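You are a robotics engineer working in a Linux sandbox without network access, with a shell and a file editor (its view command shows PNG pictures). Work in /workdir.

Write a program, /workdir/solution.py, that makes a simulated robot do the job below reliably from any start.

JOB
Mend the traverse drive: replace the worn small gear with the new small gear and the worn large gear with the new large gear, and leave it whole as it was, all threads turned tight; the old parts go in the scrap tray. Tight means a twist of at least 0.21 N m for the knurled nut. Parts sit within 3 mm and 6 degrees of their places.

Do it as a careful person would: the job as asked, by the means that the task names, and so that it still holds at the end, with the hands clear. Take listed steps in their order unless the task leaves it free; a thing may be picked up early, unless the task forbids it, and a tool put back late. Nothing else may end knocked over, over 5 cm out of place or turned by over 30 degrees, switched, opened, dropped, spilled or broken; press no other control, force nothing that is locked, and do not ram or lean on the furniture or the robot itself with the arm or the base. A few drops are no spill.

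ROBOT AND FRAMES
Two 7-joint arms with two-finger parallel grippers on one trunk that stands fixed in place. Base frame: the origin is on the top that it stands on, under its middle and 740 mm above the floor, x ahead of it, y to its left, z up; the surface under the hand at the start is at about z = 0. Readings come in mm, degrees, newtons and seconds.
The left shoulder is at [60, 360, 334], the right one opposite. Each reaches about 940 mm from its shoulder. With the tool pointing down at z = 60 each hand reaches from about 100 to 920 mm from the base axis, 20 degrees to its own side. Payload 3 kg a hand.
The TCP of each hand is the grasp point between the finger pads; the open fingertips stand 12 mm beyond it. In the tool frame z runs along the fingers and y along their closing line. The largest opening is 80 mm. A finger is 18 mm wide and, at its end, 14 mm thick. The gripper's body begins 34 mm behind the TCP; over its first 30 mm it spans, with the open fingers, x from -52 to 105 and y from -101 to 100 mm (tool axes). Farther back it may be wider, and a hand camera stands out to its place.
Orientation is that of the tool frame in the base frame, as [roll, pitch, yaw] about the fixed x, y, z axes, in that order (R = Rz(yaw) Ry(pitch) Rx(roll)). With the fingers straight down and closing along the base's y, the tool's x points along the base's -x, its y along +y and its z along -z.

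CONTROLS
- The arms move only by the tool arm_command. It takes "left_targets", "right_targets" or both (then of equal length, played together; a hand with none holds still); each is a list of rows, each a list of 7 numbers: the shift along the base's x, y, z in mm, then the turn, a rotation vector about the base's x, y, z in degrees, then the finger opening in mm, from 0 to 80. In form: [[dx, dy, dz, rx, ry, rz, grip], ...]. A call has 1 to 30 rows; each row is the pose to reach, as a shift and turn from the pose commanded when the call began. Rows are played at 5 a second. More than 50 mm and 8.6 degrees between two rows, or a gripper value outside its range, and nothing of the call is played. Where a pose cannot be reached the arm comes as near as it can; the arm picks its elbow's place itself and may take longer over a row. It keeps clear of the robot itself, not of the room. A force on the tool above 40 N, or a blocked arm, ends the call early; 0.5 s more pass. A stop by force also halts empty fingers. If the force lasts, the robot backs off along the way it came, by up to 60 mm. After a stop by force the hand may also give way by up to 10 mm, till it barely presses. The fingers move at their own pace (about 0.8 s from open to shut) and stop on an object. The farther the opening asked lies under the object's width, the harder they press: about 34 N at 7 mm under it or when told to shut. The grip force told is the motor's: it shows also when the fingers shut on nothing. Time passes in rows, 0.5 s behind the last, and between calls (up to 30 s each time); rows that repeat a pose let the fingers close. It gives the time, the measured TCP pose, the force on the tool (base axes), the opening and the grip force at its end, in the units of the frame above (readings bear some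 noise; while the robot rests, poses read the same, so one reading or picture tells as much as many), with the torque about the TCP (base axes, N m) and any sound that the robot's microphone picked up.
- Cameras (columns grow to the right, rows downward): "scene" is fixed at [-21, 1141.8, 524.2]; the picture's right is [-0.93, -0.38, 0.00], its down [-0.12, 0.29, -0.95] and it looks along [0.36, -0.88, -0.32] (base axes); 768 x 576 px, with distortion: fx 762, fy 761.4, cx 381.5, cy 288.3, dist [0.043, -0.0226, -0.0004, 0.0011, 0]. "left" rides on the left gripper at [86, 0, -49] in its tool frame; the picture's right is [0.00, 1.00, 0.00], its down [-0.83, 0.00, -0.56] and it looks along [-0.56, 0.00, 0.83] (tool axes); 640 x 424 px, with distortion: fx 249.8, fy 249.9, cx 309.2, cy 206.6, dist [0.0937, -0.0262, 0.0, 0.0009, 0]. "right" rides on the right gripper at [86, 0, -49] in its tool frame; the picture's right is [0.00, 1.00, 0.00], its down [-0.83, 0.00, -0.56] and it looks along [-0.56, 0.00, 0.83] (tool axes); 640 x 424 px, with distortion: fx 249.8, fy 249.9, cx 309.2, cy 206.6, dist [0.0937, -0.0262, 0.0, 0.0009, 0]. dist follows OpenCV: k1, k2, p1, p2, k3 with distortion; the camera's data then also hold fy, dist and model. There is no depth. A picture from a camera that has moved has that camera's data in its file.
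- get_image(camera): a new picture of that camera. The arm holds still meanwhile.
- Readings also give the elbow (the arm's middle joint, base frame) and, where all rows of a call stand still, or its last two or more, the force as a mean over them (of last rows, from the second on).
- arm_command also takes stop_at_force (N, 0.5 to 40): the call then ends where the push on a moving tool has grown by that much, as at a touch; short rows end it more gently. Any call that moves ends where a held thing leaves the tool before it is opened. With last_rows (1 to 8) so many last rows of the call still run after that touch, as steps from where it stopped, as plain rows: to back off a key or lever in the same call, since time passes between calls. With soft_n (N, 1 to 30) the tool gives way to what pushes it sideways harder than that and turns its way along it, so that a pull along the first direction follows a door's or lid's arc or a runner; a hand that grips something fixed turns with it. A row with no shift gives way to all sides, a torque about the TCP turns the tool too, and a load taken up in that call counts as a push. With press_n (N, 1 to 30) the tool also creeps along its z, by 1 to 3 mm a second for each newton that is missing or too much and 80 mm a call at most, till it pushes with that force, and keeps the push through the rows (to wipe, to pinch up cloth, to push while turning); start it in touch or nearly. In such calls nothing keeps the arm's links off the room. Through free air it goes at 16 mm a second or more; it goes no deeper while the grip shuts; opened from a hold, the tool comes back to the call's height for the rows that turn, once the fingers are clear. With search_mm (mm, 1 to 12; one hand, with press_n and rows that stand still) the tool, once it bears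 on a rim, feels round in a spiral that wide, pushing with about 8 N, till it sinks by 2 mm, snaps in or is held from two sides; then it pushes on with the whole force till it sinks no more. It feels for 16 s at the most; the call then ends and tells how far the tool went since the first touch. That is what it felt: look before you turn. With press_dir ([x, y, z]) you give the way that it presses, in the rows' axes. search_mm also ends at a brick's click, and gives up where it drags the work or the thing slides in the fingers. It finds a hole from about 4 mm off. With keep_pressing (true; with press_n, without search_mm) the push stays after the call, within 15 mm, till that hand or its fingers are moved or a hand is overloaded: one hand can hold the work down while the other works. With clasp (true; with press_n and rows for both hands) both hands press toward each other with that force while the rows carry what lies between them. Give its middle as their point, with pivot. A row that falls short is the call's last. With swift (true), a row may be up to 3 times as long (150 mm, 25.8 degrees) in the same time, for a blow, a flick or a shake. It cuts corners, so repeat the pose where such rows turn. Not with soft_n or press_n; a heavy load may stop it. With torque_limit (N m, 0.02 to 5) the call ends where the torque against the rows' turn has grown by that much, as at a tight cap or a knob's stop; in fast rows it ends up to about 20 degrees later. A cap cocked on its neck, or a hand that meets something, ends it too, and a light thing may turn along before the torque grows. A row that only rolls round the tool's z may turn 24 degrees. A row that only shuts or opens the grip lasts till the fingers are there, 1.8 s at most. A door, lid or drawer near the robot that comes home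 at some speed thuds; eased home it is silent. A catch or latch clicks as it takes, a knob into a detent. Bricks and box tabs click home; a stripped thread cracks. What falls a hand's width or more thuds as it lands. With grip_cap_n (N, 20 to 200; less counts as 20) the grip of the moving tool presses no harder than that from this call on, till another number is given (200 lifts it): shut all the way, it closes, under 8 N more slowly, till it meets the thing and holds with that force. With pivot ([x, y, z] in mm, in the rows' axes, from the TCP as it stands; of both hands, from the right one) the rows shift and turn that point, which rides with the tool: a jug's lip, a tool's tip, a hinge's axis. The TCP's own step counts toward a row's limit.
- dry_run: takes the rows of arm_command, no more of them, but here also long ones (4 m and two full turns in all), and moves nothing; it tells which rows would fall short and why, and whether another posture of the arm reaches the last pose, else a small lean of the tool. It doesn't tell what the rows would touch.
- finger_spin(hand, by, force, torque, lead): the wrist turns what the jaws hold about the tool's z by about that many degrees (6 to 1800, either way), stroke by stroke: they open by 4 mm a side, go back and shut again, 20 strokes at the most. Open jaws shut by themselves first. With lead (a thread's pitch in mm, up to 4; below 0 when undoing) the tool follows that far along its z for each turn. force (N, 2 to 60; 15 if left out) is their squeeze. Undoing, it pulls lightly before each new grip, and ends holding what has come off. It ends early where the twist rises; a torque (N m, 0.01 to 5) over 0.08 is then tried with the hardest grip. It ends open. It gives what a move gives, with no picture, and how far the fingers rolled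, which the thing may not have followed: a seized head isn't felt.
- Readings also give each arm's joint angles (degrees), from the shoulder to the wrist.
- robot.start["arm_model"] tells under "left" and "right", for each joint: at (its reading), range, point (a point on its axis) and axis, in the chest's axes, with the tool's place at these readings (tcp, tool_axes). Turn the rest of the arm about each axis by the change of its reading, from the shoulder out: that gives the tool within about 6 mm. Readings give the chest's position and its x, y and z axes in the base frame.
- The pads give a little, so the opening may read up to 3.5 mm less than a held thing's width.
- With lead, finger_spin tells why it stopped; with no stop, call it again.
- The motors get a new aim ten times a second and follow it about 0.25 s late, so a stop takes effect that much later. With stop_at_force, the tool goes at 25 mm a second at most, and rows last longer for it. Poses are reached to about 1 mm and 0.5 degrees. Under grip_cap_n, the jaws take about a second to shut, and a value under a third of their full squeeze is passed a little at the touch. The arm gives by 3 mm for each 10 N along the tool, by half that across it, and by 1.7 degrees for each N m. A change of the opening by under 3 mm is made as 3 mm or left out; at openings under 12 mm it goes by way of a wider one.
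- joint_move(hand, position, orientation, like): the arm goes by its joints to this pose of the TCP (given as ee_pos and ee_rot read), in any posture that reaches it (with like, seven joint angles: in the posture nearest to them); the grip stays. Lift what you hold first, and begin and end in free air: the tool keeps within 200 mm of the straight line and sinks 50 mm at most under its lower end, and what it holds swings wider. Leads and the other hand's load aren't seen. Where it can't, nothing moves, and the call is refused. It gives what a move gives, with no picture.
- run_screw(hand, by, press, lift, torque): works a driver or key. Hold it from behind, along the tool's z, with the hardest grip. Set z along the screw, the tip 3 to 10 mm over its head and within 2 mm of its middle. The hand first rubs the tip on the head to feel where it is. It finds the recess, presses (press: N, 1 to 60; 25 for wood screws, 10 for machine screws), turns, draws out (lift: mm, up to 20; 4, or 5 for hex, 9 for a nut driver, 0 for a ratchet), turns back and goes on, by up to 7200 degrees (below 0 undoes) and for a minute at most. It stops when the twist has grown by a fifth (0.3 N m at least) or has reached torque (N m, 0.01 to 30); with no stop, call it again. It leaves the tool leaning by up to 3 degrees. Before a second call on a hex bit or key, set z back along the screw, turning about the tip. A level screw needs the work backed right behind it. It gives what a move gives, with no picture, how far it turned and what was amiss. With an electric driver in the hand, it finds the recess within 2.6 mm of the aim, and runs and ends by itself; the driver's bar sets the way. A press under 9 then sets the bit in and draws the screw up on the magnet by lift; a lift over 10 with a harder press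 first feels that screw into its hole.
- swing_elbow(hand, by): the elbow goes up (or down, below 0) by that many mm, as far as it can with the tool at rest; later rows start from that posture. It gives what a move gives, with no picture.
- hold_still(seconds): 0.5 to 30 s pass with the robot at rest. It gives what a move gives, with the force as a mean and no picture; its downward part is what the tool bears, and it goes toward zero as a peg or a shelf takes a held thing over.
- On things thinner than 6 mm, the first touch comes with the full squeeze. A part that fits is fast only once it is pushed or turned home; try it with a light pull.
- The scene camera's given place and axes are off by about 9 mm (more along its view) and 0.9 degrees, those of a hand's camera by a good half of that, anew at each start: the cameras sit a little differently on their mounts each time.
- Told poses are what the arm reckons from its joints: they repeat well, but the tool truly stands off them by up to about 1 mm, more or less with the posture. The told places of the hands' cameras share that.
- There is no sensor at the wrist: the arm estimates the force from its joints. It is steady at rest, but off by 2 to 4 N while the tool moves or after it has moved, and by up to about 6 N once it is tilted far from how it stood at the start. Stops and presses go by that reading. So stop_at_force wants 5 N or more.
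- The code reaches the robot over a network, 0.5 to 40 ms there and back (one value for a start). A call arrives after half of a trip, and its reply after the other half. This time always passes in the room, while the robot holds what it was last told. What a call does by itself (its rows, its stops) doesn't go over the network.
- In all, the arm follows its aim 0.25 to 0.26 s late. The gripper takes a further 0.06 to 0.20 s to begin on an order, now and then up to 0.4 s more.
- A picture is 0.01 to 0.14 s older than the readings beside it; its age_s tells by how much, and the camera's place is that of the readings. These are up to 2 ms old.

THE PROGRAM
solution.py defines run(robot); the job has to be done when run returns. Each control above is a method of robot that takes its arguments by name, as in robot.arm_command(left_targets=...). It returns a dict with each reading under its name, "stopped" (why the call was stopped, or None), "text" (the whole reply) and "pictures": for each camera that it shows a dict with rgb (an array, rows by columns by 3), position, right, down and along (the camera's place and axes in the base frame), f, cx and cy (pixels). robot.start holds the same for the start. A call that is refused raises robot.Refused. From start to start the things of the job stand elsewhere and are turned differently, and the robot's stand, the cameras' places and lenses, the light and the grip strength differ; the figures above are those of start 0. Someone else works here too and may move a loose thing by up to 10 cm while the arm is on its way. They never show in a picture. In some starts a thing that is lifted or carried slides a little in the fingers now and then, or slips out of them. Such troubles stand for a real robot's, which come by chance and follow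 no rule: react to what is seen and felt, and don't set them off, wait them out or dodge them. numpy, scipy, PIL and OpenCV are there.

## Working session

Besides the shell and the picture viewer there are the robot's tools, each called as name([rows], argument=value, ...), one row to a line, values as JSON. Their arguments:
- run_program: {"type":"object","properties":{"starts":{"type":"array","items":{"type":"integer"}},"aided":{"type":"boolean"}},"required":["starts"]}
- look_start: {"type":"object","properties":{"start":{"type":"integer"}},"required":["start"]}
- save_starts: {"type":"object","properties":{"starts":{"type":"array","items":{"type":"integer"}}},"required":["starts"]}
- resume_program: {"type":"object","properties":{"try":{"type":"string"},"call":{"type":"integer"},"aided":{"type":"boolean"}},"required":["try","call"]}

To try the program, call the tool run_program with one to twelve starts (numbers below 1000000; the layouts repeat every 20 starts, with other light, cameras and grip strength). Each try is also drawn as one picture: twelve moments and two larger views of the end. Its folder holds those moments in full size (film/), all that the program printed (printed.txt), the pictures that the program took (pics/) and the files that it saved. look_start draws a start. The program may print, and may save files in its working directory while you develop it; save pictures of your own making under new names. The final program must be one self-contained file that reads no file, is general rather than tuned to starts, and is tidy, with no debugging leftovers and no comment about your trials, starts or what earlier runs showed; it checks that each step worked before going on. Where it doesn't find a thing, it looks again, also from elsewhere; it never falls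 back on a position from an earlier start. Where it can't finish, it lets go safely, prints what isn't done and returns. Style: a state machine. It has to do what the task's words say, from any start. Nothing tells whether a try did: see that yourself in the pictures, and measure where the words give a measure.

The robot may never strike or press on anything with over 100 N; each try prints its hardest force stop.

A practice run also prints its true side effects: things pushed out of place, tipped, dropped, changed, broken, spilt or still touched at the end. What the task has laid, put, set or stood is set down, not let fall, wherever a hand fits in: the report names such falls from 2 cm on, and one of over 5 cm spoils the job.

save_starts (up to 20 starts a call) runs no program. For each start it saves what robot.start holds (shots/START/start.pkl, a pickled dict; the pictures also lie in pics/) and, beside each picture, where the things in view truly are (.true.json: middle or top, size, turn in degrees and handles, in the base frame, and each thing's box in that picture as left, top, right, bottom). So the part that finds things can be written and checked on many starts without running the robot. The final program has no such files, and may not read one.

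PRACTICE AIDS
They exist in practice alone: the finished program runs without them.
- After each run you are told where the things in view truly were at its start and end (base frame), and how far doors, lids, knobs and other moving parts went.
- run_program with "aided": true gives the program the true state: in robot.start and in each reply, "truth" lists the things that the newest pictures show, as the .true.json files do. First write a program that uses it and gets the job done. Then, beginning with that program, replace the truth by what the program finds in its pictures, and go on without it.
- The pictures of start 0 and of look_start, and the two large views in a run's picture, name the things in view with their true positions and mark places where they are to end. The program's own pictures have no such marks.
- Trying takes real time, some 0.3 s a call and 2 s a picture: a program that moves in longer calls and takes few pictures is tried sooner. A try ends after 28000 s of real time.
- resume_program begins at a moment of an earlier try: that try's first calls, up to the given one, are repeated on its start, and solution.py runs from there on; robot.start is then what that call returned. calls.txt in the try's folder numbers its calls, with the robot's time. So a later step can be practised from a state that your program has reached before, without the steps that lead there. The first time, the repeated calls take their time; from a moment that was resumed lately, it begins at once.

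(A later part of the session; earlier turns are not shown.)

```bash
cd /workdir && cat src/f_hand.py
```

```text
# ---------------------------------------------------------------- the hands

LOAD_Z = 42.0  # of a held part's underside: it clears the tray and all loose things
CARRY_Z, HIGH_Z = 100.0, 335.0  # of the TCP: a held part clears the drive; the hand clears everything
CAMERA_AT, CAMERA_AXIS = np.array([86.0, 0, -49]), np.array([-0.56, 0, 0.83])
WRIST_MIDDLE = -45.0  # of the last joint's range


class Setback(Exception):
    """A step did not go as it should."""


class OutOfReach(Setback):
    """There is no clear way to where a hand has to go."""


class Hand:
    def __init__(self, robot, side, readings):
        self.robot, self.side, self.readings = robot, side, readings
        self.sign = 1 if side == "left" else -1
        self.shoulder = np.array([60, 360 * self.sign, 0.0])
        self.opening = 80.0
        self.mount = Pose()
        self.drive = None  # the drive's pose as this arm reckons it
        self.part = self.grip = None  # what it holds, and how
        self.grasped = self.hold = None  # that part's pose in the tool's frame: when it was taken, and now

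    def call(self, control, **arguments):
        reply = getattr(self.robot, control)(**arguments)
        self.readings.update({name: value for name, value in reply.items() if name.startswith(("left_", "right_"))})
        return reply

    @property
    def pose(self):
        return tool_pose(self.readings, self.side)

    @property
    def width(self):
        return self.readings[self.side + "_grip_width"]

    @property
    def joints(self):
        return self.readings[self.side + "_joint angles"]

    def look(self):
        picture = self.call("get_image", camera=self.side)["pictures"][self.side]
        return View(picture, self.pose, self.width, self.mount)

    def past_load(self, view):
        """A view without what the hand holds."""
        return view.without([(self.part.kind.shape, view.tool * self.hold)], margin=6) if self.part else view

    # Planning.

    def azimuth(self, point):
        return bearing(point - self.shoulder)

    def heading_for(self, point, wrist):
        """The heading that puts the last joint at about that angle."""
        return 180 + self.azimuth(point) + self.sign * wrist

    def stretch(self, point):
        """How awkward it is to work at a point: 0 is easy, and from about 3 on it may be out of reach."""
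        reach = apart(point, self.shoulder)
        shortfalls = ((390 - reach) / 60, (reach - 680) / 65, (310 - apart(point, (60, -440 * self.sign))) / 25,
                      (190 - apart(point, (0, 0))) / 40)  # own base, full stretch, the other arm's base, the trunk
        return ((reach - 540) / 400) ** 2 + sum(max(shortfall, 0) ** 2 for shortfall in shortfalls)

    def strain(self, tool):
        """How awkward a pose is; 0 is easy."""
        wrist = wrap(self.sign * (heading_of(tool.R) - self.heading_for(tool.p, WRIST_MIDDLE)))
        return self.stretch(tool.p - 150 * tool.axis) + (max(abs(wrist) - 100, 0) / 30) ** 2

    def shape(self, opening=None, hold=None):
        """The room that the hand takes, in the tool's frame."""
        others = [(finger_shape(self.width if opening is None else opening), Pose())]
        return GRIPPER_BODY.joined(others + ([(self.part.kind.shape, hold)] if hold else []))

    def sweep(self, waypoints, step, degrees):
        """Poses through the waypoints, leg by leg, with the wrist turned whichever way stays in its range."""
        legs, start, wrist = [], self.pose, self.joints[6]
        for goal in waypoints:
            twist = wrap(heading_of(goal.R) - heading_of(start.R))
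            wrist += self.sign * (twist - wrap(self.azimuth(goal.p) - self.azimuth(start.p)))
            if abs(wrist - WRIST_MIDDLE) > 180 and abs(twist) > 1:
                unwind = 360 * np.sign(wrist - WRIST_MIDDLE)
                twist, wrist = twist - self.sign * unwind, wrist - unwind
            swing = rotvec_of(yawed(-twist) @ goal.R @ start.R.T)
            count = max(np.linalg.norm(goal.p - start.p) / step, np.hypot(twist, np.linalg.norm(swing)) / degrees)
            if count > 0.01:
                legs.append([Pose(start.p + (goal.p - start.p) * s, yawed(twist * s) @ turn(swing * s) @ start.R)
                             for s in np.linspace(0, 1, int(count) + 2)[1:]])
                start = goal
        return legs

    def rows(self, poses):
        """Poses as the rows of a call; a turn that passes 180 degrees runs on instead of changing its sign."""
        now, rows, rotvec = self.pose, [], np.zeros(3)
        for pose in poses:
            short = rotvec_of(pose.R @ now.R.T)
            long = short * (1 - 360 / max(np.linalg.norm(short), 1e-9))
            rotvec = short if np.linalg.norm(short - rotvec) <= np.linalg.norm(long - rotvec) else long
            rows.append([*(pose.p - now.p), *rotvec, self.opening])
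        return {self.side + "_targets": np.array(rows).tolist()}

    def can_follow(self, waypoints):
        poses = sum(self.sweep(waypoints, 150, 45), [])
        return not poses or "fall short" not in self.call("dry_run", **self.rows(poses[:30]))["text"]

    def routes(self, goal, middle, low):
        """Ways to a pose, the plainest first; with low, only those that keep a load near the table."""
        heights = [LOAD_Z + self.grip.at[2], CARRY_Z] if self.part else [CARRY_Z]
        for z in heights if low and self.part else [*heights, 170, HIGH_Z]:
            start, end = (pose.at_height(max(pose.p[2], z)) for pose in (self.pose, goal))
            yield [start, end, goal]
            if z < HIGH_Z:
                yield [start, Pose(start.p, end.R), end, goal]
                yield [start, Pose(end.p, start.R), end, goal]
                yield [start, Pose(middle + z * UP, start.R), Pose(middle + z * UP, end.R), end, goal]

    def take_route(self, routes, bench, then=()):
        """Goes by the first route that is clear and in reach, as the poses in then are. Tells if there was one."""
        shape, obstacles = self.shape(hold=self.hold), bench.obstacles()

        def is_clear(route):
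            needed = min(8.0, *(clearance(shape, pose, obstacles) - 0.5 for pose in (self.pose, route[-1])))
            return all(clearance(shape, pose, obstacles) > needed for leg in self.sweep(route, 15, 6) for pose in leg)

        for route in itertools.islice(filter(is_clear, routes), 5):
            if self.can_follow([*route, *then]):
                self.go(*route)
                return True
        return False

    def travel(self, goal, bench, then=(), low=False):
        return self.take_route(self.routes(goal, bench.drive.p, low), bench, then)

    def outward(self, point):
        """The level way from the arm's base to a point."""
        return yawed(self.azimuth(point))[:, 0]

    def back_off(self, bench):
        """Lifts the hand clear: straight up if the arm can, else by a way round its own base."""
        now, out = self.pose, self.outward(self.pose.p)
        top = now.at_height(max(now.p[2], CARRY_Z))
        ways = (-now.axis, out, out + np.cross(UP, out), out - np.cross(UP, out))
        if self.can_follow([top, top.shifted(20 * UP)]):
            self.go(top, step=6.0)
        elif not self.take_route(([now.shifted(50 * way), top.shifted(70 * way)] for way in ways), bench):
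            self.call("swing_elbow", hand=self.side, by=200)

    # Moving.

    def play(self, poses, **options):
        """Plays poses as rows. Gives the reason if the arm stopped."""
        for first in range(0, len(poses), 30):
            batch = poses[first:first + 30]
            stopped = self.call("arm_command", **self.rows(batch), **options)["stopped"]
            if self.part and not self.grips(self.grip):
                raise Setback(f"the {self.part.name} slipped out of the fingers")
            if stopped:
                return stopped
            if "press_n" not in options and np.linalg.norm(self.pose.p - batch[-1].p) > 9:
                raise Setback(f"the {self.side} arm fell short")
        return None

    def go(self, *waypoints, step=35.0):
        stopped = self.play([pose for leg in self.sweep(waypoints, step, 7.5) for pose in leg + leg[-1:]])
        if stopped:
            raise Setback(f"the {self.side} arm was stopped: {stopped}")

    def settle(self, goal):
        """Comes to a nearby pose as exactly as the arm can."""
        for _ in range(3):
            if not self.pose.is_near(goal, 0.3, 0.25):
                self.go(goal, step=12.0)

    def feel_to(self, goal, force):
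        """Goes slowly to a pose, or till the tool touches. Gives the way that is left, along the move."""
        way = goal.p - self.pose.p
        way /= max(np.linalg.norm(way), 1e-9)
        left = float((goal.p - self.pose.p) @ way)
        for _ in range(4):
            touched = self.play(sum(self.sweep([goal], 2.5, 4.0), []), stop_at_force=force)
            before, left = left, float((goal.p - self.pose.p) @ way)
            if not touched or before - left < 2.5 or left < 2.5:
                break
        return left

    def rise(self, by, way=UP):
        self.go(self.pose.shifted(by * way), step=6.0)

    def twist(self, angles, **options):
        """Turns the held part about the vertical through its middle, to one angle after the other."""
        now, axis = self.pose, Pose((self.pose * self.hold).p)
        self.play([axis * Pose(R=yawed(angle)) * axis.inv() * now for angle in angles], **options)

    def raise_elbow(self):
        if self.readings[self.side + "_elbow"][2] < 480:
            self.call("swing_elbow", hand=self.side, by=200)

    def park(self):
        """Goes from the gate to rest, and there takes the elbow back up if it has come round."""
        rest = Pose([230, 700 * self.sign, HIGH_Z], pointing_down(180 + 20 * self.sign))
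        self.go(rest)
        self.call("swing_elbow", hand=self.side, by=200)
        if abs(self.joints[2]) > 60:
            self.call("joint_move", hand=self.side, position=rest.p.tolist(),
                      orientation=Rotation.from_matrix(rest.R).as_euler("xyz", degrees=True).tolist(),
                      like=[-self.sign * self.azimuth(rest.p), -30, 0, 147, 0, 62, -36])

    def set_fingers(self, opening):
        self.opening = float(np.clip(opening, 0, 80))
        if abs(self.opening - self.width) > 1.5:
            self.call("arm_command", **self.rows([self.pose]))

    def grips(self, grip):
        return grip.width - grip.slack < self.width < grip.width + 3

    def take(self, part, pose, grip):
        """Shuts the fingers on a part that lies at a pose."""
        self.set_fingers(grip.width - grip.slack - 2.5)
        self.call("arm_command", **self.rows([self.pose] * 2))
        if not self.grips(grip):
            raise Setback(f"the fingers missed the {part.name}")
        hold = self.pose.inv() * pose
        self.grasped = self.hold = hold.shifted([0, -hold(grip.at)[1], 0])
        self.part, self.grip, part.place = part, grip, Place.HELD

    def let_go(self, place):
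        """Opens the fingers on the held part, which is then in that place."""
        self.part.place, self.part.pose, opening = place, self.pose * self.hold, self.grip.opening
        self.part = self.grip = self.grasped = self.hold = None
        self.set_fingers(opening)
        self.call("arm_command", **self.rows([self.pose]))

    @property
    def holds_rim(self):
        return self.grip is self.part.kind.rim

    def check_hold(self):
        """Measures how the held part sits in the fingers, in which it may have slid or swung. Gives the view."""
        view, kind = self.look(), self.part.kind
        if self.holds_rim:
            return view
        shape, near, down = kind.held_shape or kind.shape, [view.from_tool()], -view.tool.R[2]
        slid = [self.grasped.shifted(by * down) for by in (0, 3, 6, 9)]
        hold, support = best_fit(shape, slid, near, (0.8, 0.5, 3, 0, 1.5, 0), slide=3)
        if support < 0.5:
            swung = [Pose(R=turn([0, swing, 0])) * seed for swing in (-30, -15, 15, 30) for seed in slid[::2]]
            other, its_support = best_fit(shape, swung, near, (2, 0.5, 3, 0, 8, 0), slide=9)
            if its_support > max(0.55, support + 0.15):
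                hold, support = other, its_support
        if support > 0.35:
            self.hold = hold
        return view

    def tool_for(self, target, heading, tilt=None):
        """The tool's pose that puts the held part at a pose.

        A round part's own turn follows from the heading. Given a tilt of the tool, it comes to lean on its edge there.
        """
        if not self.part.kind.is_round:
            return target * self.hold.inv()
        axes = pointing_down(heading, tilt or 0)
        if tilt is None:
            axes = leaning_to(axes @ self.hold.axis).T @ axes
            return Pose(target.p - axes @ self.hold.p, axes)
        points = self.hold(self.part.kind.shape.skin(10.0)) @ axes.T
        return Pose(target.p - [*points.mean(0)[:2], points[:, 2].min()], axes)

    def gate(self):
        return Pose([410, 400 * self.sign, HIGH_Z], pointing_down(180))


def clearance(shape, tool, obstacles):
    """How far a hand at a pose is from the table and the obstacles, up to 20 mm."""
    near = obstacles[np.sum((obstacles - tool(np.array([25.0, 0, -120]))) ** 2, 1) < 260 ** 2]
    gap = shape.distance(tool.inv()(near)).min() if len(near) else 20.0
    return float(min(gap, tool(shape.skin(200.0))[:, 2].min() + 1.0, 20.0))


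def finger_depth(tilt):
    """How far the fingers' corners reach below the TCP."""
    return 12 * np.cos(np.radians(tilt)) + 9 * abs(np.sin(np.radians(tilt)))


def grasp_pose(kind, pose, heading, tilt):
    """The tool's pose on a part; a tilted hand grips higher, so that the fingers' corners stay as high."""
    base = leaning_to(pose.axis) if kind.is_round else pose.R
    return Pose(pose(kind.grip.at) + max(finger_depth(tilt) - 12, 0) * pose.axis, base @ pointing_down(heading, tilt))


def rim_pose(kind, pose, heading, tilt):
    """The tool's pose round a part that has tipped over, with the fingers off what it lies on."""
    tool, points = Pose(pose(kind.rim.at), pointing_down(heading, tilt)), pose(kind.shape.skin(10.0))
    across = tool.inv()(points)[:, 1]
    tool = tool.shifted((across.min() + across.max()) / 2 * tool.R[:, 1])
    return tool.at_height(max(tool.p[2], max(points[:, 2].min(), 0) + finger_depth(tilt) + 1.5))
```

```bash
cd /workdir && sed -n 1,300p src/g_job.py
```

```text
# ---------------------------------------------------------------- the job

HOVER = 45.0  # from which a hand comes down on a part
TIGHT_TORQUE = 0.3  # N m
MOST_SETBACKS = 10  # for one step
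TIPPED = 35.0  # the lean from which a part has to be turned up
RIM_TILTS = range(-30, 61, 5)  # of a hand near the table
GOALS = {Place.LOOSE: "taken off", Place.SCRAPPED: "in the scrap tray", Place.MOUNTED: "fitted"}

STATIONS = (  # for the overviews: x, y on the hand's own side, tilt; a later round looks from elsewhere
    {"left": ((380, 330, 30), (380, 60, 30), (430, 130, 0)), "right": ((380, 240, 30), (430, 180, 0))},
    {"left": ((470, 420, 30), (330, 120, 38), (480, 0, 15)), "right": ((470, 340, 25), (330, 60, 38))})


class State(Enum):
    SURVEY = auto()
    CALIBRATE = auto()
    CHOOSE = auto()
    UNSCREW = auto()
    PULL_OFF = auto()
    FIND = auto()
    SIZE_UP = auto()
    TURN_UP = auto()
    PICK_UP = auto()
    PUT_ASIDE = auto()
    SCRAP = auto()
    SEAT = auto()
    START_NUT = auto()
    CHECK_SEAT = auto()
    TIGHTEN = auto()
    INSPECT = auto()
    RECOVER = auto()
    GIVE_UP = auto()
    DONE = auto()


class Mender:
    """The state machine. Each state is the method of its name, which gives the next state."""

    def __init__(self, robot):
        self.robot, self.bench = robot, Bench()
        readings = dict(robot.hold_still(seconds=0.5))
        self.hands = [Hand(robot, side, readings) for side in ("left", "right")]
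        self.hand = None  # the one at work; the other rests
        bench = self.bench
        self.steps = ([(part, Place.LOOSE) for part in (*bench.nuts, bench.bridge)]
                      + [(part, Place.SCRAPPED) for part in bench.worn]
                      + [(part, Place.MOUNTED) for part in (*bench.new, bench.bridge, *bench.nuts[::-1])])
        self.setbacks = self.surveys = self.inspections = 0
        self.overviews = []  # each with the hand that took it
        self.grasp, self.tried = None, []  # hand and heading: the latest, and those of this step that met a setback

    @property
    def part(self):
        return self.steps[0][0]

    def run(self):
        state = State.SURVEY
        while state is not State.DONE:
            try:
                state = self.enter(state if self.setbacks <= MOST_SETBACKS else State.GIVE_UP)
            except OutOfReach as trouble:
                state = self.set_back(trouble, State.PUT_ASIDE if self.hand and self.hand.part else State.RECOVER)
            except (Setback, self.robot.Refused) as trouble:
                state = self.set_back(trouble, State.RECOVER)

    def enter(self, state):
        return getattr(self, state.name.lower())()

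    def set_back(self, why, state):
        """Notes what holds the step up, and gives the state that deals with it."""
        print(f"Held up: {why}.")
        self.setbacks += 1
        self.tried += [self.grasp] if self.grasp else []
        self.grasp = None
        return state

    # Shared moves.

    def use(self, hand):
        """Brings a hand to work, after the other has gone to rest."""
        if hand is not self.hand:
            self.withdraw()
            self.hand = hand
            hand.go(hand.gate())
        return hand

    def withdraw(self):
        hand = self.hand
        if hand:
            if hand.pose.p[2] > 280 or not hand.travel(hand.gate(), self.bench):
                hand.go(hand.pose.at_height(HIGH_Z), hand.gate())
            hand.park()
            self.hand = None

    def reach(self, options, what, opening=None):
        """Goes to the best option that is in reach, and gives its key. An option is (cost, hand, poses, key).

        The hand goes to the first of the poses; the others have to be in reach from there.
        """
        options = sorted(options, key=lambda option: option[0] + 0.7 * (option[1] is not self.hand))
        for hand in dict.fromkeys(option[1] for option in options):
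            self.use(hand)
            if opening:
                hand.set_fingers(opening)
            hand.raise_elbow()
            for spare in (8, 0):  # how much lower and nearer its own base the arm could still go
                failed = []
                for _, owner, poses, key in options:
                    end = poses[-1].shifted(-spare * (hand.outward(poses[-1].p) + UP))
                    if owner is hand and len(failed) < 20 and not any(end.is_near(pose, 30, 20) for pose in failed):
                        if hand.travel(poses[0], self.bench, then=[*poses[1:], end], low=spare > 0):
                            return key
                        failed.append(end)
        raise OutOfReach(f"no hand reaches {what}")

    def roomy(self, options, opening, but=None, loaded=False):
        """The easiest of the options whose poses are clear, with the cost of a tight fit added."""
        obstacles, kept = self.bench.obstacles(but), []
        for hand in self.hands:
            shape, own = hand.shape(opening, hand.hold if loaded else None), []
            for cost, owner, poses, key in sorted(options, key=lambda option: option[0]):
                if owner is hand and len(own) < 200:
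                    gap = clearance(shape, poses[-1], obstacles)
                    way = (Pose(end.p + share * (start.p - end.p), start.R)
                           for start, end in zip(poses, poses[1:]) for share in (1, 0.25, 0.5, 0.75))
                    if gap > 0.5 and all(clearance(shape, pose, obstacles) > 0.5 for pose in way):
                        own.append((cost + 3 / gap, hand, poses, key))
            kept += own
        return kept

    def errand(self, hand):
        """How awkward it is for a hand to bring the part where it is to end."""
        ends = self.bench.tray_spots() if self.part in self.bench.worn else [hand.drive * self.part.seat]
        return min(hand.stretch(end.p) for end in ends)

    def blame(self, hand, heading):
        """The cost of trying again what has been tried."""
        return sum(0.5 + 1.5 * (abs(wrap(heading - before)) < 20) for used, before in self.tried if used is hand)

    def look_at(self, point, distance, best_tilt=10, unlike=()):
        """Gives a clear view of a point, from another side than the views in unlike."""
        obstacles, options = cKDTree(self.bench.obstacles()), []
        for heading, tilt in itertools.product(range(0, 360, 30), (-10, 10, 30, 50)):
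            axes = pointing_down(heading, tilt)
            tool, line = Pose(point - axes @ (CAMERA_AT + distance * CAMERA_AXIS), axes), axes @ CAMERA_AXIS
            blocked = obstacles.query(point - np.outer(np.arange(30, 130, 8), line))[0].min() < 8
            alike = sum(max(line @ view.camera.axis - 0.75, 0) for view in unlike)
            cost = abs(tilt - best_tilt) / 40 + 1.5 * blocked + 12 * alike
            for hand in self.hands:
                twist = abs(wrap(heading - heading_of(hand.pose.R)))
                options.append((cost + hand.strain(tool) + twist / 300, hand, [tool], None))
        self.reach(self.roomy(options, 60), "a place to look from", opening=60)
        return self.hand.look()

    def seat_in(self, view):
        """The pose of the part's seat, with the drive's place checked in a view from close by."""
        hand = self.hand
        drive, support = fit(self.bench.assembly(), hand.drive, [hand.past_load(view)], (0.4, 0.4, 0, 0, 0, 0.15))
        return (drive if support > 0.4 and apart(drive.p, hand.drive.p) < 2.5 else hand.drive) * self.part.seat

    def height_over(self, seat, view, guesses):
        """How far above its seat a view shows the part on its shaft or studs, or None."""
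        shape = self.part.kind.shape
        pose, support = best_fit(shape, [seat.shifted(z * UP) for z in guesses], [view], (0.3, 0.3, 4, 0, 0, 0), 4.5)
        return pose.p[2] - seat.p[2] if support > 0.42 and coloured_share(shape, pose, view) > 0.5 else None

    def go_astray(self, near, why):
        self.part.place, self.part.pose = Place.ASTRAY, near
        raise Setback(f"the {self.part.name} {why}")

    def over_part(self, options, grip):
        """Brings an open hand over the part, by the best of the options. Gives its key: heading and tilt."""
        options = self.roomy(options, grip.opening, but=self.part)
        heading, tilt = self.reach(options, f"the {self.part.name}", grip.opening)
        self.grasp = self.hand, heading
        return heading, tilt

    def over_seat(self, hands, headings):
        """Brings an open hand over the part on the drive. Gives the heading."""
        part, options = self.part, []
        for hand in hands:
            errand = self.errand(hand)
            for heading in headings:
                tool = grasp_pose(part.kind, hand.drive * part.seat, heading, 0)
                cost = hand.strain(tool) + errand + self.blame(hand, heading)
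                options.append((cost, hand, [tool.shifted(HOVER * UP), tool], (heading, 0)))
        return self.over_part(options, part.kind.grip)[0]

    def come_down(self, grasp, way=UP):
        hand = self.hand
        hand.settle(grasp.shifted(way * ((hand.pose.p - grasp.p) @ way)))
        if hand.feel_to(grasp, 8) > 2.5:
            raise Setback(f"the fingers met something on the way down to the {self.part.name}")

    def over_nut(self, wound):
        """Brings the open hand over the nut on its stud, with the wrist wound that far from its middle.

        Gives the tool's pose on the nut, and how far the nut stands above its seat.
        """
        hand = min(self.hands, key=self.errand)
        middle = hand.heading_for((hand.drive * self.part.seat).p, WRIST_MIDDLE)
        heading = self.over_seat([hand], [middle + wound + more for more in (0, -25, 25)])
        view = hand.look()
        seat = self.seat_in(view)
        height = self.height_over(seat, view, (0, 4, 8))
        if height is None:
            self.go_astray(seat, "is not on its stud")
        return grasp_pose(NUT, seat.shifted(max(height, 0) * UP), heading, 0), height

    def spin(self, grasp, **arguments):
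        """Comes down round the nut and spins it. Gives why that stopped."""
        hand = self.hand
        self.come_down(grasp)
        self.part.place = Place.STARTED
        stopped = hand.call("finger_spin", hand=hand.side, **arguments)["stopped"] or ""
        hand.opening = min(hand.width, 80.0)
        return stopped

    def set_down(self, spots, place, is_free):
        """Puts the held part down at the best of the spots; is_free(spot, view) checks that from close by."""
        hand, part, kind, grip = self.hand, self.part, self.part.kind, self.hand.grip
        hand.check_hold()
        tilts = RIM_TILTS if hand.holds_rim else (None, 15) if place is Place.SCRAPPED else (None,)
        options = []
        for spot in sorted(spots, key=lambda spot: self.spot_cost(spot, place))[:150 // len(tilts) + 20]:
            cost = self.spot_cost(spot, place)
            for heading, tilt in itertools.product(range(0, 360, 30) if kind.is_round else (0,), tilts):
                tool = hand.tool_for(spot, heading, tilt)
                twist, lean = abs(wrap(heading_of(tool.R) - heading_of(hand.pose.R))), (tool * hand.hold).tilt
                options.append((cost + hand.strain(tool) + twist / 200 + lean / 6, hand,
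                                [tool.shifted(35 * UP), tool], (spot, heading, tilt)))
        spot, heading, tilt = self.reach(self.roomy(options, grip.opening, loaded=True), f"a place for the {part.name}")
        if not is_free(spot, hand.past_load(hand.check_hold())):
            raise Setback(f"the place for the {part.name} is not as it was")
        tool = hand.tool_for(spot, heading, tilt)
        hand.settle(tool.at_height(hand.pose.p[2]))
        beyond, allowed = (0, 20) if hand.holds_rim else (4, 11)
        if hand.feel_to(tool.shifted(-beyond * UP), 6) > allowed:
            self.bench.taken_spots.append(spot(footprint(kind)))
            raise Setback(f"the {part.name} met something on the way down")
        hand.let_go(Place.ASTRAY if hand.holds_rim else place)
        part.pose = Pose([*part.pose.p[:2], spot.p[2]], spot.R)
        hand.rise(HOVER)
        if part.place is place and coloured_share(kind.shape, part.pose, hand.look()) < 0.5:
            self.go_astray(part.pose, "is not where it was put")

    def spot_cost(self, spot, place):
        cost = self.hand.stretch(spot.p) / 2 + apart(spot.p, self.hand.pose.p) / 200
        if place is Place.LOOSE:
            return cost + apart(spot.p, self.bench.drive.p) / 200 + min(max(h.stretch(spot.p) for h in self.hands), 3) / 3
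        return cost + sum(max(75 - apart(spot.p, other.pose.p), 0) / 20 for other in self.bench.lying())

    def over_with_load(self, headings, turn_by=0):
        """Brings the held part just over the tips that it goes onto. Gives its seat and the tool's pose there."""
        hand, part = self.hand, self.part
        above = part.tip + 10 - part.seat.p[2]
        options = []
        for heading in headings:
            poses = [hand.tool_for((hand.drive * part.seat).shifted(z * UP), heading + twist)
                     for z, twist in ((above, 0), (above / 2, turn_by / 2), (0, turn_by))]
            options.append((hand.strain(poses[0]), hand, poses, heading))
        heading = self.reach(self.roomy(options, hand.grip.opening), f"the seat of the {part.name}")
        seat = self.seat_in(hand.check_hold())
        home = hand.tool_for(seat, heading)
        hand.settle(home.shifted(above * UP))
        return seat, home

    # The states.

    def survey(self):
        """Looks the bench over from above."""
        if not self.surveys:
            for hand in self.hands:
                hand.go(hand.pose.at_height(max(hand.pose.p[2], HIGH_Z)))
            for self.hand in sorted(self.hands, key=lambda hand: -hand.sign * hand.pose.p[1]):
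                self.withdraw()
        stations, self.surveys = STATIONS[self.surveys % len(STATIONS)], self.surveys + 1
        overviews = []
        for hand in sorted(self.hands, key=lambda hand: hand is not self.hand):
            self.use(hand)
            if hand.pose.p[2] < 280 and not hand.travel(hand.gate(), self.bench):
                hand.go(hand.pose.at_height(HIGH_Z))
            for x, y, tilt in stations[hand.side]:
                hand.opening = 80.0
                hand.go(Pose([x, y * hand.sign, 305], pointing_down(180, tilt)))
                overviews.append((hand, hand.look()))
        self.overviews, self.bench.overviews = overviews, [view for _, view in overviews]
        self.bench.read_overviews(drive_too=not any(hand.drive for hand in self.hands))
        if not (self.bench.drive and self.bench.tray):
            raise Setback("the drive or the tray is not in sight")
        return State.CHOOSE

    def calibrate(self):
        """Finds from views round the drive how a hand's camera sits, and where that arm has the drive."""
        bench = self.bench
        hand = self.use(min((hand for hand in self.hands if not hand.drive), key=lambda hand: hand is not self.hand))
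        views = []
        for wrist, along, z in ((55, 55, 135), (55, -55, 135), (-35, 0, 170), (-125, 0, 150)):
            axes = pointing_down(hand.heading_for(bench.drive.p, wrist), 10)
```

```bash
cd /workdir && sed -n 300,600p src/g_job.py; cat dev/hooks.py dev/x_slips.py dev/x_drops.py dev/lib.py build.sh dev/sum.sh
```

```text
            axes = pointing_down(hand.heading_for(bench.drive.p, wrist), 10)
            if hand.travel(Pose(bench.drive([0, along, z + 5 * self.setbacks]) - 12 * axes[:, 0], axes), bench):
                views.append(hand.look())
        if len(views) < 3:
            return self.set_back(f"the {hand.side} hand cannot look round the drive", State.SURVEY)
        mount, drive, quality = calibrate(bench.assembly(), bench.drive, views)
        if quality < 0.5:
            return self.set_back(f"the {hand.side} camera's views of the drive do not agree", State.SURVEY)
        hand.mount, hand.drive, bench.drive = mount, drive, drive
        for owner, view in self.overviews:
            view.place_camera(owner.mount)
        if all(hand.drive for hand in self.hands):
            bench.read_overviews()
            for gear in bench.new:
                gear.pose = next(iter(bench.spot(gear, bench.overviews, 0.8)), None)
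        return State.CHOOSE

    def choose(self):
        """Picks the state that brings the present step on."""
        if not (self.bench.drive and self.bench.tray):
            return State.PUT_ASIDE if self.hand and self.hand.part else State.SURVEY
        if not all(hand.drive for hand in self.hands):
            return State.CALIBRATE
        while self.steps and self.part.place is self.steps[0][1]:
            self.steps.pop(0)
            self.setbacks, self.grasp, self.tried, self.bench.decoys = 0, None, [], []
        if not self.steps:
            return State.INSPECT
        part, goal = self.steps[0]
        if part.place is Place.ASTRAY and part.pose and apart(part.pose.p, (self.bench.drive * part.seat).p) < 8:
            return State.CHECK_SEAT
        if part.place in (Place.LOOSE, Place.ASTRAY):
            return State.FIND
        if part.place is Place.HELD:
            if self.hand.holds_rim and goal is Place.MOUNTED:
                return State.PUT_ASIDE
            fitting = State.START_NUT if part.kind is NUT else State.SEAT
            return {Place.LOOSE: State.PUT_ASIDE, Place.SCRAPPED: State.SCRAP, Place.MOUNTED: fitting}[goal]
        if goal is Place.MOUNTED:
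            return State.TIGHTEN
        return State.UNSCREW if part.kind is NUT else State.PULL_OFF

    def unscrew(self):
        for _ in range(7):
            grasp, _ = self.over_nut(-90)
            if "come off" in self.spin(grasp, by=-1800, force=30, torque=1.0, lead=-THREAD_PITCH):
                self.hand.take(self.part, Pose(self.hand.pose(NUT.grip.at)), NUT.grip)
                self.hand.rise(25)
                return State.CHOOSE
        raise Setback(f"the {self.part.name} does not come off")

    def pull_off(self):
        part = self.part
        heading = self.over_seat(self.hands, range(0, 360, 15) if part.kind.is_round else (0, 180))
        hand = self.hand
        seat = self.seat_in(hand.look())
        self.come_down(grasp_pose(part.kind, seat, heading, 0))
        hand.take(part, seat, part.kind.grip)
        hand.rise(part.tip + 12 - seat.p[2])
        return State.CHOOSE

    def find(self):
        """Looks for a loose part where it was last seen, or else where the overviews seem to show it."""
        part, bench = self.part, self.bench
        for guess in [part.pose] if part.pose else bench.spot(part, bench.overviews, 0.6)[:3]:
            views = []
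            for distance in (180, 330, 180):
                point = guess(part.kind.grip.at) - 10 * UP
                views.append(self.look_at(point, distance, unlike=views))
                seen = bench.spot(part, views[-1:], 0.7)
                if seen:
                    guess = part.pose = seen[0]
                    if part.may_be_tipped:
                        return State.SIZE_UP
                    if distance == 180 and apart(guess(part.kind.grip.at), point) < 60:
                        return State.PICK_UP
        part.place, part.pose, bench.decoys = Place.ASTRAY, None, []
        return self.set_back(f"the {part.name} is not in sight", State.SURVEY)

    def size_up(self):
        """Sees from three sides how a round part lies that has fallen."""
        part, bench, kind = self.part, self.bench, self.part.kind
        pose, views, score = part.pose, [], 0.0
        for _ in range(3):
            middle = pose(kind.rim.at)
            views.append(bench.uncluttered(self.look_at(middle, 160, unlike=views), part))
            pose, score = fit_outline(kind, views, middle)
        if score < 0.68:
            bench.decoys.append(part.pose)
            part.pose = None
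            return self.set_back(f"the {part.name} is not where it seemed to be", State.SURVEY)
        part.pose = pose
        if part in bench.worn and bench.in_tray(pose(kind.rim.at)):
            part.place = Place.SCRAPPED
            return State.CHOOSE
        if pose.tilt > TIPPED:
            return State.TURN_UP
        part.pose, _ = best_fit(kind.shape, [Pose(pose.p), pose], views, (3, 3, 3, 6, 6, 0), slide=4.5)
        return State.PICK_UP

    def turn_up(self):
        """Takes a part that has tipped over by its rim, such that the hand can turn it as far upright as may be."""
        part, kind, pose = self.part, self.part.kind, self.part.pose
        options = []
        for hand, heading, tilt in itertools.product(self.hands, bearing(pose.axis) + np.arange(0, 360, 15), RIM_TILTS):
            tool = rim_pose(kind, pose, heading, tilt)
            axis = pose.axis @ tool.R
            lean_left = min(Pose(R=pointing_down(0, end) @ tool.R.T @ pose.R).tilt for end in RIM_TILTS[::2])
            askew = 6 * abs(axis[1]) + 8 * abs(axis[1]) * np.hypot(axis[0], axis[2])  # rim, else faces, else corners
            cost = hand.strain(tool) + self.blame(hand, heading) + askew + lean_left / 10 + abs(tilt) / 100
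            options.append((cost, hand, [tool.shifted(HOVER * UP), tool], (heading, tilt)))
        heading, tilt = self.over_part(options, kind.rim)
        if Outline(self.hand.look(), kind, pose(kind.rim.at)).score(pose) < 0.45:
            raise Setback(f"the {part.name} is no longer where it was")
        self.come_down(rim_pose(kind, pose, heading, tilt))
        self.hand.take(part, pose, kind.rim)
        self.hand.rise(30)
        return self.set_back(f"the {part.name} has tipped over", State.CHOOSE)

    def pick_up(self):
        part, kind = self.part, self.part.kind
        errands, options = {hand: self.errand(hand) for hand in self.hands}, []
        for hand, heading, tilt in itertools.product(self.hands, range(0, 360, 15) if kind.is_round else (0, 180),
                                                     (0, 15, -15, 30, -30, 42, 52)):
            tool = grasp_pose(kind, part.pose, heading, tilt)
            cost = hand.strain(tool) + self.blame(hand, heading) + (3 + abs(tilt) / 12 if tilt else errands[hand])
            options.append((cost, hand, [tool.shifted(HOVER * part.pose.axis), tool], (heading, tilt)))
        heading, tilt = self.over_part(options, kind.grip)
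        hand, flat = self.hand, part.pose.tilt < 5
        seed = Pose(part.pose.p, yawed(part.pose.yaw)) if flat else part.pose
        lean = 0 if flat else 3
        pose, support = fit(kind.shape, seed, [hand.look()], (3, 3, 1.5, lean, lean, 0 if kind.is_round else 2), slide=9)
        if support < 0.55:
            raise Setback(f"the {part.name} is no longer where it was")
        if flat and abs(pose.p[2]) < 3:
            pose = pose.at_height(0.0)
        part.pose = pose
        self.come_down(grasp_pose(kind, pose, heading, tilt), pose.axis)
        hand.take(part, pose, kind.grip)
        hand.rise(30, pose.axis)
        hand.check_hold()
        if tilt and part not in self.bench.worn:
            return self.set_back(f"the {part.name} is held aslant and has to be taken anew", State.PUT_ASIDE)
        return State.CHOOSE

    def put_aside(self):
        def is_free(spot, view):
            points = spot(footprint(self.part.kind))
            pixels = view.project(points)
            bare = view.sample(view.mask("table"), pixels)[view.shows(pixels)]
            if len(bare) > 4 and bare.mean() < 0.85:
                self.bench.taken_spots.append(points)
                return False
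            return True

        self.set_down(self.bench.free_spots(self.part.kind), Place.LOOSE, is_free)
        return State.CHOOSE

    def scrap(self):
        def is_free(_, view):
            tray, support = fit(TRAY, self.bench.tray, [view], (8, 8, 0, 0, 0, 4), slide=12)
            moved = apart(tray.p, self.bench.tray.p) > 8
            self.bench.tray = tray if support > 0.25 else None
            return self.bench.tray and not moved

        self.set_down(self.bench.tray_spots(), Place.SCRAPPED, is_free)
        return State.CHOOSE

    def seat(self):
        """Slides a gear onto its shaft, or the bridge onto the studs."""
        hand, kind = self.hand, self.part.kind
        _, home = self.over_with_load(range(0, 360, 15) if kind.is_round else (0,))
        for allowed in (2, 2, 5, 5, 5):
            gap = hand.feel_to(hand.pose.at_height(home.p[2] - 2), 8) - 2
            if gap < allowed:
                hand.let_go(Place.ASTRAY)
                hand.rise(HOVER + 10)
                return State.CHECK_SEAT
            if kind.is_round and gap < 15:
                hand.twist((4, 8, 12, 8, 4, 0, -4, -8, -12, -8, -4, 0), press_n=4)
            else:
                hand.play([hand.pose] * 2, press_n=10, search_mm=4)
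        raise Setback(f"the {self.part.name} does not go home")

    def start_nut(self):
        """Sets a nut on its stud and gives it half a turn under a light push."""
        hand = self.hand
        middle = hand.heading_for((hand.drive * self.part.seat).p, WRIST_MIDDLE)
        seat, home = self.over_with_load([middle + 90 + more for more in (0, -20, 20)], turn_by=-180)

        def on_thread():
            hand.check_hold()
            return (hand.pose * hand.hold).p[2] - seat.p[2] < THREAD_LENGTH + 2.5

        hand.feel_to(home.shifted(4 * UP), 6)
        if not on_thread():
            hand.play([hand.pose] * 2, press_n=8, search_mm=3)
        if not on_thread():
            raise Setback(f"the {self.part.name} does not find its stud")
        hand.twist(np.arange(-7.5, -181, -7.5), press_n=5)
        hand.let_go(Place.STARTED)
        hand.rise(HOVER)
        return State.CHOOSE

    def check_seat(self):
        """Sees whether the part that a hand has just left, or lost, sits on the drive."""
        part, view = self.part, self.hand.look()
        seat = self.seat_in(view)
        height = self.height_over(seat, view, (0, 4, 8, 12))
        if height is None:
            height = self.height_over(seat, self.look_at(seat(part.kind.grip.at), 150), (0, 4, 8, 12))
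        if height is None:
            return self.set_back(f"the {part.name} is not on the drive", State.FIND)
        part.pose = seat.shifted(height * UP)
        if part.kind is not NUT and height > 2:
            return self.set_back(f"the {part.name} is not home", State.PICK_UP)
        part.place = Place.STARTED if part.kind is NUT else Place.MOUNTED
        return State.CHOOSE

    def tighten(self):
        """Spins the nut down till it stands the torque and is seen to be home."""
        stopped = ""
        for _ in range(7):
            grasp, height = self.over_nut(90)
            if "twist" in stopped and height < 1.5:
                self.part.place = Place.MOUNTED
                return State.CHOOSE
            stopped = self.spin(grasp, by=1080, force=20, torque=TIGHT_TORQUE, lead=THREAD_PITCH)
        raise Setback(f"the {self.part.name} does not get tight")

    def inspect(self):
        """Makes sure that the worn gears still lie in the tray."""
        self.inspections += 1
        if self.inspections > 3:
            print("Not confirmed: the worn gears in the tray.")
            return State.GIVE_UP
        view = self.look_at(self.bench.tray.p, 220, best_tilt=30)
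        for gear in self.bench.worn:
            if coloured_share(gear.kind.shape, gear.pose, view) < 0.4:
                gear.place = Place.ASTRAY
                self.steps.append((gear, Place.SCRAPPED))
        if self.steps:
            return State.CHOOSE
        self.withdraw()
        print("The drive is mended.")
        return State.DONE

    def recover(self):
        """Takes stock of what the hand holds, and backs it off."""
        hand = self.hand
        if hand:
            hand.call("hold_still", seconds=1.0)
            if hand.part and not hand.grips(hand.grip):
                hand.let_go(Place.ASTRAY)
                self.part.pose = Pose([*self.part.pose.p[:2], 0])
            if not hand.part and hand.readings[hand.side + "_gripper_force"] > 5:
                hand.set_fingers(hand.width + 16)
            if hand.pose.p[2] < 280:
                hand.back_off(self.bench)
            if not hand.part and abs(hand.joints[2]) > 60:  # the elbow has come round
                self.withdraw()
        return State.CHOOSE

    def give_up(self):
        """Puts down what is held, clears the hands away and tells what is left."""
        for move in (self.recover, self.put_aside, self.unload, self.withdraw):
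            if self.hand and (self.hand.part or move in (self.recover, self.withdraw)):
                with contextlib.suppress(Setback, self.robot.Refused):
                    move()
        for part, goal in self.steps:
            print(f"Not done: the {part.name} is not {GOALS[goal]}.")
        return State.DONE

    def unload(self):
        """Sets the held part on whatever is under it."""
        hand = self.hand
        hand.feel_to(hand.pose.at_height(10.0), 6)
        hand.let_go(Place.ASTRAY)
        hand.rise(HOVER)


def run(robot):
    Mender(robot).run()


# ---- dev hooks
import pickle as _pk, time as _time, traceback as _tb
_LOG=open('log.txt','w'); _N={'v':0,'c':0,'t':0.0,'truth':{}}
def _P(p): return None if p is None else f"({p.p[0]:.1f},{p.p[1]:.1f},{p.p[2]:.1f} h{heading_of(p.R) if p.R[2,2]<0 else p.yaw:.1f} t{min(p.tilt,180-p.tilt):.1f})"
def _log(*a): print(f"[{_N['t']:.0f} c{_N['c']}]",*a,file=_LOG,flush=True)
_print=print
def print(*a,**k):
    if 'file' in k: return _print(*a,**k)
    _log('PRINT',*a)
    _print(*a)
_call=Hand.call
def _c(self,control,**k):
    r=_call(self,control,**k); _N['c']+=1; _N['t']=r.get('time_s',_N['t']); _N['last']=r
    for t in r.get('truth') or []:
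        if 'centre' in t: _N['truth'][t['name']]=t
    ex=[l for l in r['text'].split('\n') if not l.startswith(('time_s','left_','right_','chest','left joints','right joints'))]
    s=self.side
    if control=='dry_run':
        if 'fall short' in r['text']: _log('  dry short',r['text'][:160].replace('\n',' | '))
    elif control!='get_image':
        o={a:b for a,b in k.items() if not a.endswith('targets') and a!='hand'}
        _log('  ',control[:6],s[0],len(k.get(s+'_targets',[])),o or '',_P(self.pose),'F',r.get(s+'_wrist_force'),'w',self.width,'q',[int(v) for v in self.readings[s+'_joint angles']],*ex)
    return r
Hand.call=_c
_look=Hand.look
def _l(self):
    v=_look(self); r=_N['last']; _N['v']+=1; v.no=_N['v']
    rec={k:x for k,x in self.readings.items() if k!='pictures'}; rec.update(pic=r['pictures'][self.side],hand=self.side,truth=r.get('truth'),mount=(self.mount.p,self.mount.R),state=_N.get('state'),hold=self.hold and (self.hold.p,self.hold.R),part=self.part and self.part.name)
    _pk.dump(rec,open(f"v{_N['v']:03d}.pkl",'wb')); _log('  view',_N['v']); return v
Hand.look=_l
_enter=Mender.enter
def _e(self,state):
    _N['state']=state.name
    if state.name!='CHOOSE': _log('STATE',state.name,self.steps[0][0].name if self.steps else '')
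    try: n=_enter(self,state)
    except (Setback,self.robot.Refused): raise
    except Exception: _log(_tb.format_exc()); raise
    if state.name in('SURVEY','CALIBRATE'):
        b=self.bench; _log('  bench',*map(_P,(b.drive,b.tray,b.board,b.leaflet,b.new[0].pose,b.new[1].pose)),[(h.mount.p.round(1).tolist(),_P(h.drive)) for h in self.hands])
    if state.name in('FIND','PUT_ASIDE','SCRAP','SIZE_UP') and self.steps: _log('  part',_P(self.part.pose))
    return n
Mender.enter=_e
_fit=fit
_best=best_fit
def best_fit(shape,seeds,views,spread,slide):
    _N['quiet']=1; r=_best(shape,seeds,views,spread,slide); _N['quiet']=0; pose=seeds[0]
    _log('  best v%s'%getattr(views[0],'no',''),_P(pose),'d',(r[0].p-pose.p).round(2).tolist(),'r',rotvec_of(r[0].R@pose.R.T).round(1).tolist(),'s %.2f'%r[1])
    return r
def fit(shape,pose,views,spread,**k):
    r=_fit(shape,pose,views,spread,**k)
    if spread[0]<10 and not _N.get('quiet'): _log('  fit v%s'%getattr(views[0],'no',''),len(shape.edges),_P(pose),'->',_P(r[0]),'d',(r[0].p-pose.p).round(2).tolist(),'r',rotvec_of(r[0].R@pose.R.T).round(1).tolist(),'s %.2f'%r[1])
    return r
_cal=calibrate
def calibrate(*a):
    r=_cal(*a); _log('  calib q %.2f'%r[2]); return r
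_sight=sightings
def sightings(kind,view):
    r=_sight(kind,view); _log('  sight v%s'%getattr(view,'no',''),[(_P(p),round(float(s),2)) for p,s in r[:3]]); return r
_fo=fit_outline
def fit_outline(kind,views,point):
    r=_fo(kind,views,point)
    if r[1]>0.55 or len(views)>1: _log('  outline',[getattr(v,'no','') for v in views],_P(r[0]),'tilt %.0f dir %.0f s %.2f'%(r[0].tilt,bearing(r[0].axis),r[1]))
    return r

# ---- forced slip-outs on the way (dev only)
import random as _rnd
_enter2=Mender.enter
def _e2(self,state):
    if 'plan' not in _N:
        _N['rnd']=r=_rnd.Random(int(self.robot.start['pictures']['left']['rgb'].sum()))
        _N['plan']={k:r.uniform(0,1) for k in r.sample([10,9,7,6,5,4,2,1],3)+[8,3]}
    _N['step']=len(self.steps); _N['m']=self
    return _enter2(self,state)
Mender.enter=_e2
_call2=Hand.call
def _c2(self,control,**k):
    key=self.side+'_targets'
    if control=='arm_command' and self.part and _N['step'] in _N['plan'] and len(k)==1 and len(k[key])>5 and _N['state'] in('PUT_ASIDE','SCRAP','SEAT','START_NUT'):
        rows=k[key]; share=_N['plan'].pop(_N['step']); d=_N['m'].bench.drive
        near=[i for i,r in enumerate(rows) if abs(d.inv()(self.pose.p+r[:3])[0])<70 and abs(d.inv()(self.pose.p+r[:3])[1])<140]
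        pool=near if near and _N['rnd'].random()<0.8 else range(len(rows)); i=pool[int(share*len(pool))]
        rows=[list(r) for r in rows[:i+2]]
        for r in rows[i:]: r[6]=self.opening+22
        _call2(self,control,**{key:rows}); _call2(self,'hold_still',seconds=1.0)
        r=_call2(self,control,**self.rows([self.pose]*3)); _log('FORCED SLIP',self.part.name,_P(self.pose)); return r
    return _call2(self,control,**k)
Hand.call=_c2

# ---- forced slip-outs (dev only)
import random as _rnd
_enter2=Mender.enter
def _e2(self,state):
    if 'plan' not in _N:
        _N['rnd']=r=_rnd.Random(int(self.robot.start['pictures']['left']['rgb'].sum()))
        _N['plan']=set(r.sample([10,9,7,6,5,4,2,1],3))
    r=_N['rnd']; h=self.hand; b=self.bench
    if state is State.CHOOSE and self.steps and len(self.steps) in _N['plan'] and self.part.place is Place.HELD and not h.holds_rim:
        _N['plan'].remove(len(self.steps)); part=self.part
        h.go(h.pose.at_height(max(h.pose.p[2],100)))
        over=r.random()<0.25
        tilt=0 if over else r.choice([70,90,100,110])
        spots=b.free_spots(NEW_LARGE); r.shuffle(spots)
        if over: spots=[b.drive*Pose([r.uniform(-35,35),r.uniform(-110,110),0]) for _ in range(20)]
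        opts=[]
        for s in spots[:60]:
            for hd in range(0,360,30):
                tool=Pose([*s.p[:2],105 if over else r.uniform(85,115)],pointing_down(hd,tilt))
                opts.append((h.strain(tool)+max(x.stretch(s.p) for x in self.hands)/2+r.random()/2,h,[tool],None))
        self.reach(self.roomy(opts,60,loaded=True),'drop')
        keep=h.opening; h.opening=keep+25; h.call('arm_command',**h.rows([h.pose]*3)); h.call('hold_still',seconds=1.5)
        h.opening=keep; h.call('arm_command',**h.rows([h.pose]*3))
        _log('FORCED DROP',part.name,'tilt',tilt,'over',over)
        raise Setback(f'FORCED drop of the {part.name}')
    return _enter2(self,state)
Mender.enter=_e2
import sys,pickle,glob,time
for _f in sorted(glob.glob('/workdir/src/*.py')): exec(compile(open(_f).read(),_f,'exec'))
sys.path.insert(0,'/workdir/dev'); from mont import mont
def load(f,mount=None):
    v=pickle.load(open(f,'rb')); h=v['hand']
    if mount is None: mount=Pose(*v['mount']) if 'mount' in v else Pose()
    V=View(v['pic'],tool_pose(v,h),v[h+'_grip_width'],mount); V.raw=v['pic']['rgb']; V.hand=h; V.truth=v.get('truth'); V.rec=v; return V
def draw(V,items,sc=2,mask=False):
    im=cv2.resize(V.raw[...,::-1].copy(),None,fx=sc,fy=sc,interpolation=cv2.INTER_CUBIC)
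    for shape,pose in items:
        P=Trace(V,shape,pose).pixels if shape.edges else V.project(pose(np.vstack([p.points for p in shape.patches])))
        for p in P: cv2.circle(im,tuple(np.round((p+.5)*sc-.5).astype(int)),1,(0,255,0),-1)
    if mask:
        cs,_=cv2.findContours(cv2.resize(V.hidden,None,fx=sc,fy=sc),cv2.RETR_LIST,cv2.CHAIN_APPROX_SIMPLE); cv2.drawContours(im,cs,-1,(255,0,255),1)
    return im
def P(p): return None if p is None else f"({p.p[0]:.1f},{p.p[1]:.1f},{p.p[2]:.1f} y{p.yaw:.1f} t{p.tilt:.1f})"
#!/bin/sh
cd /workdir
if [ "$1" = final ]; then cat src/*.py > solution.py; else cat src/*.py dev/hooks.py $1 > solution.py; fi
python -m py_compile solution.py && wc -l solution.py
#!/bin/sh
# sum.sh RUN : per start, time, calls and printed lines
cd /workdir/runs
for d in $1_*; do echo "$d $(tail -1 $d/log.txt | cut -d']' -f1)] $(grep PRINT $d/log.txt | sed 's/PRINT //; s/Held up: //' | cut -c1-${2:-110} | tr '\n' ' ')"; grep -A12 Traceback $d/log.txt | tail -3; done
```

```bash
cd /workdir && cat dev/tv.py dev/sub.py; ls runs | tr '\n' ' ' | cut -c1-3000; echo; grep -n "FORCED\|STATE\|PRINT\|  view" runs/024_start85/log.txt | sed -n '/FORCED SLIP bridge/,$p' | cut -c1-120 | head -40
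```

```text
import sys,pickle,glob
d,n=sys.argv[1],sys.argv[2]; last=None
for f in sorted(glob.glob(f'/workdir/runs/{d}/v*.pkl')):
    r=pickle.load(open(f,'rb'))
    t=[(t['centre'],t['tilt']) for t in r['truth'] or [] if t['name']==n and 'centre' in t]
    if t and t!=last: print(f[-8:-4],r['state'],r['part'],t); last=t
def sub(f,a,b,n=1):
    s=open('/workdir/src/'+f).read(); assert s.count(a)==n,(f,a,s.count(a)); open('/workdir/src/'+f,'w').write(s.replace(a,b))
def between(f,a,b,new):
    s=open('/workdir/src/'+f).read(); assert s.count(a)==1,(f,a,s.count(a)); i=s.index(a); j=s.index(b,i) if b else len(s)
    open('/workdir/src/'+f,'w').write(s[:i]+new+s[j:])
002_start1 003_start0 004_start0 005_start0 006_start0 007_start0 008_start0 009_start0 010_start0 011_start0 012_start0 013_start20 013_start21 013_start22 013_start23 013_start24 013_start25 013_start26 013_start27 013_start28 013_start29 013_start30 013_start31 014_start0 015_start40 015_start42 015_start44 016_start41 016_start43 016_start46 016_start47 016_start48 016_start49 016_start50 016_start51 016_start52 016_start55 016_start56 016_start58 017_start0 017_start1 017_start10 017_start11 017_start2 017_start3 017_start4 017_start5 017_start6 017_start7 017_start8 017_start9 018_start45 018_start53 018_start54 018_start57 018_start59 018_start63 018_start66 018_start68 018_start69 018_start70 018_start71 018_start75 019_start2 020_start2 021_start0 022_start0 022_start11 022_start12 022_start14 022_start15 022_start16 022_start17 022_start18 022_start19 022_start4 022_start7 022_start9 023_start80 023_start81 023_start82 023_start84 023_start85 023_start86 023_start92 023_start93 023_start94 023_start95 023_start96 023_start97 024_start100 024_start101 024_start102 024_start83 024_start85 024_start87 024_start88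 024_start89 024_start90 024_start91 024_start98 024_start99 

245:[678 c199] FORCED SLIP bridge (220.5,8.8,99.3 h-85.8 t0.2)
246:[678 c199] PRINT Held up: the bridge slipped out of the fingers.
247:[678 c199] STATE RECOVER bridge
255:[689 c208] STATE FIND bridge
259:[697 c213]   view 35
262:[703 c216]   view 36
265:[707 c219]   view 37
267:[707 c219] PRINT Held up: the bridge is not in sight.
269:[707 c219] STATE SURVEY bridge
272:[714 c223]   view 38
274:[716 c225]   view 39
276:[718 c227]   view 40
283:[736 c234]   view 41
285:[738 c236]   view 42
288:[738 c236] STATE FIND bridge
296:[748 c240]   view 43
299:[753 c243]   view 44
302:[757 c246]   view 45
305:[761 c249]   view 46
313:[778 c258]   view 47
316:[782 c261]   view 48
318:[782 c261] PRINT Held up: the bridge is not in sight.
320:[782 c261] STATE SURVEY bridge
323:[789 c265]   view 49
325:[792 c267]   view 50
327:[793 c269]   view 51
333:[804 c275]   view 52
335:[806 c277]   view 53
338:[806 c277] STATE FIND bridge
346:[814 c281]   view 54
349:[820 c284]   view 55
352:[823 c287]   view 56
355:[826 c290]   view 57
358:[830 c293]   view 58
361:[834 c296]   view 59
363:[834 c296] PRINT Held up: the bridge is not in sight.
365:[834 c296] STATE SURVEY bridge
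368:[840 c300]   view 60
370:[843 c302]   view 61
376:[854 c308]   view 62
```

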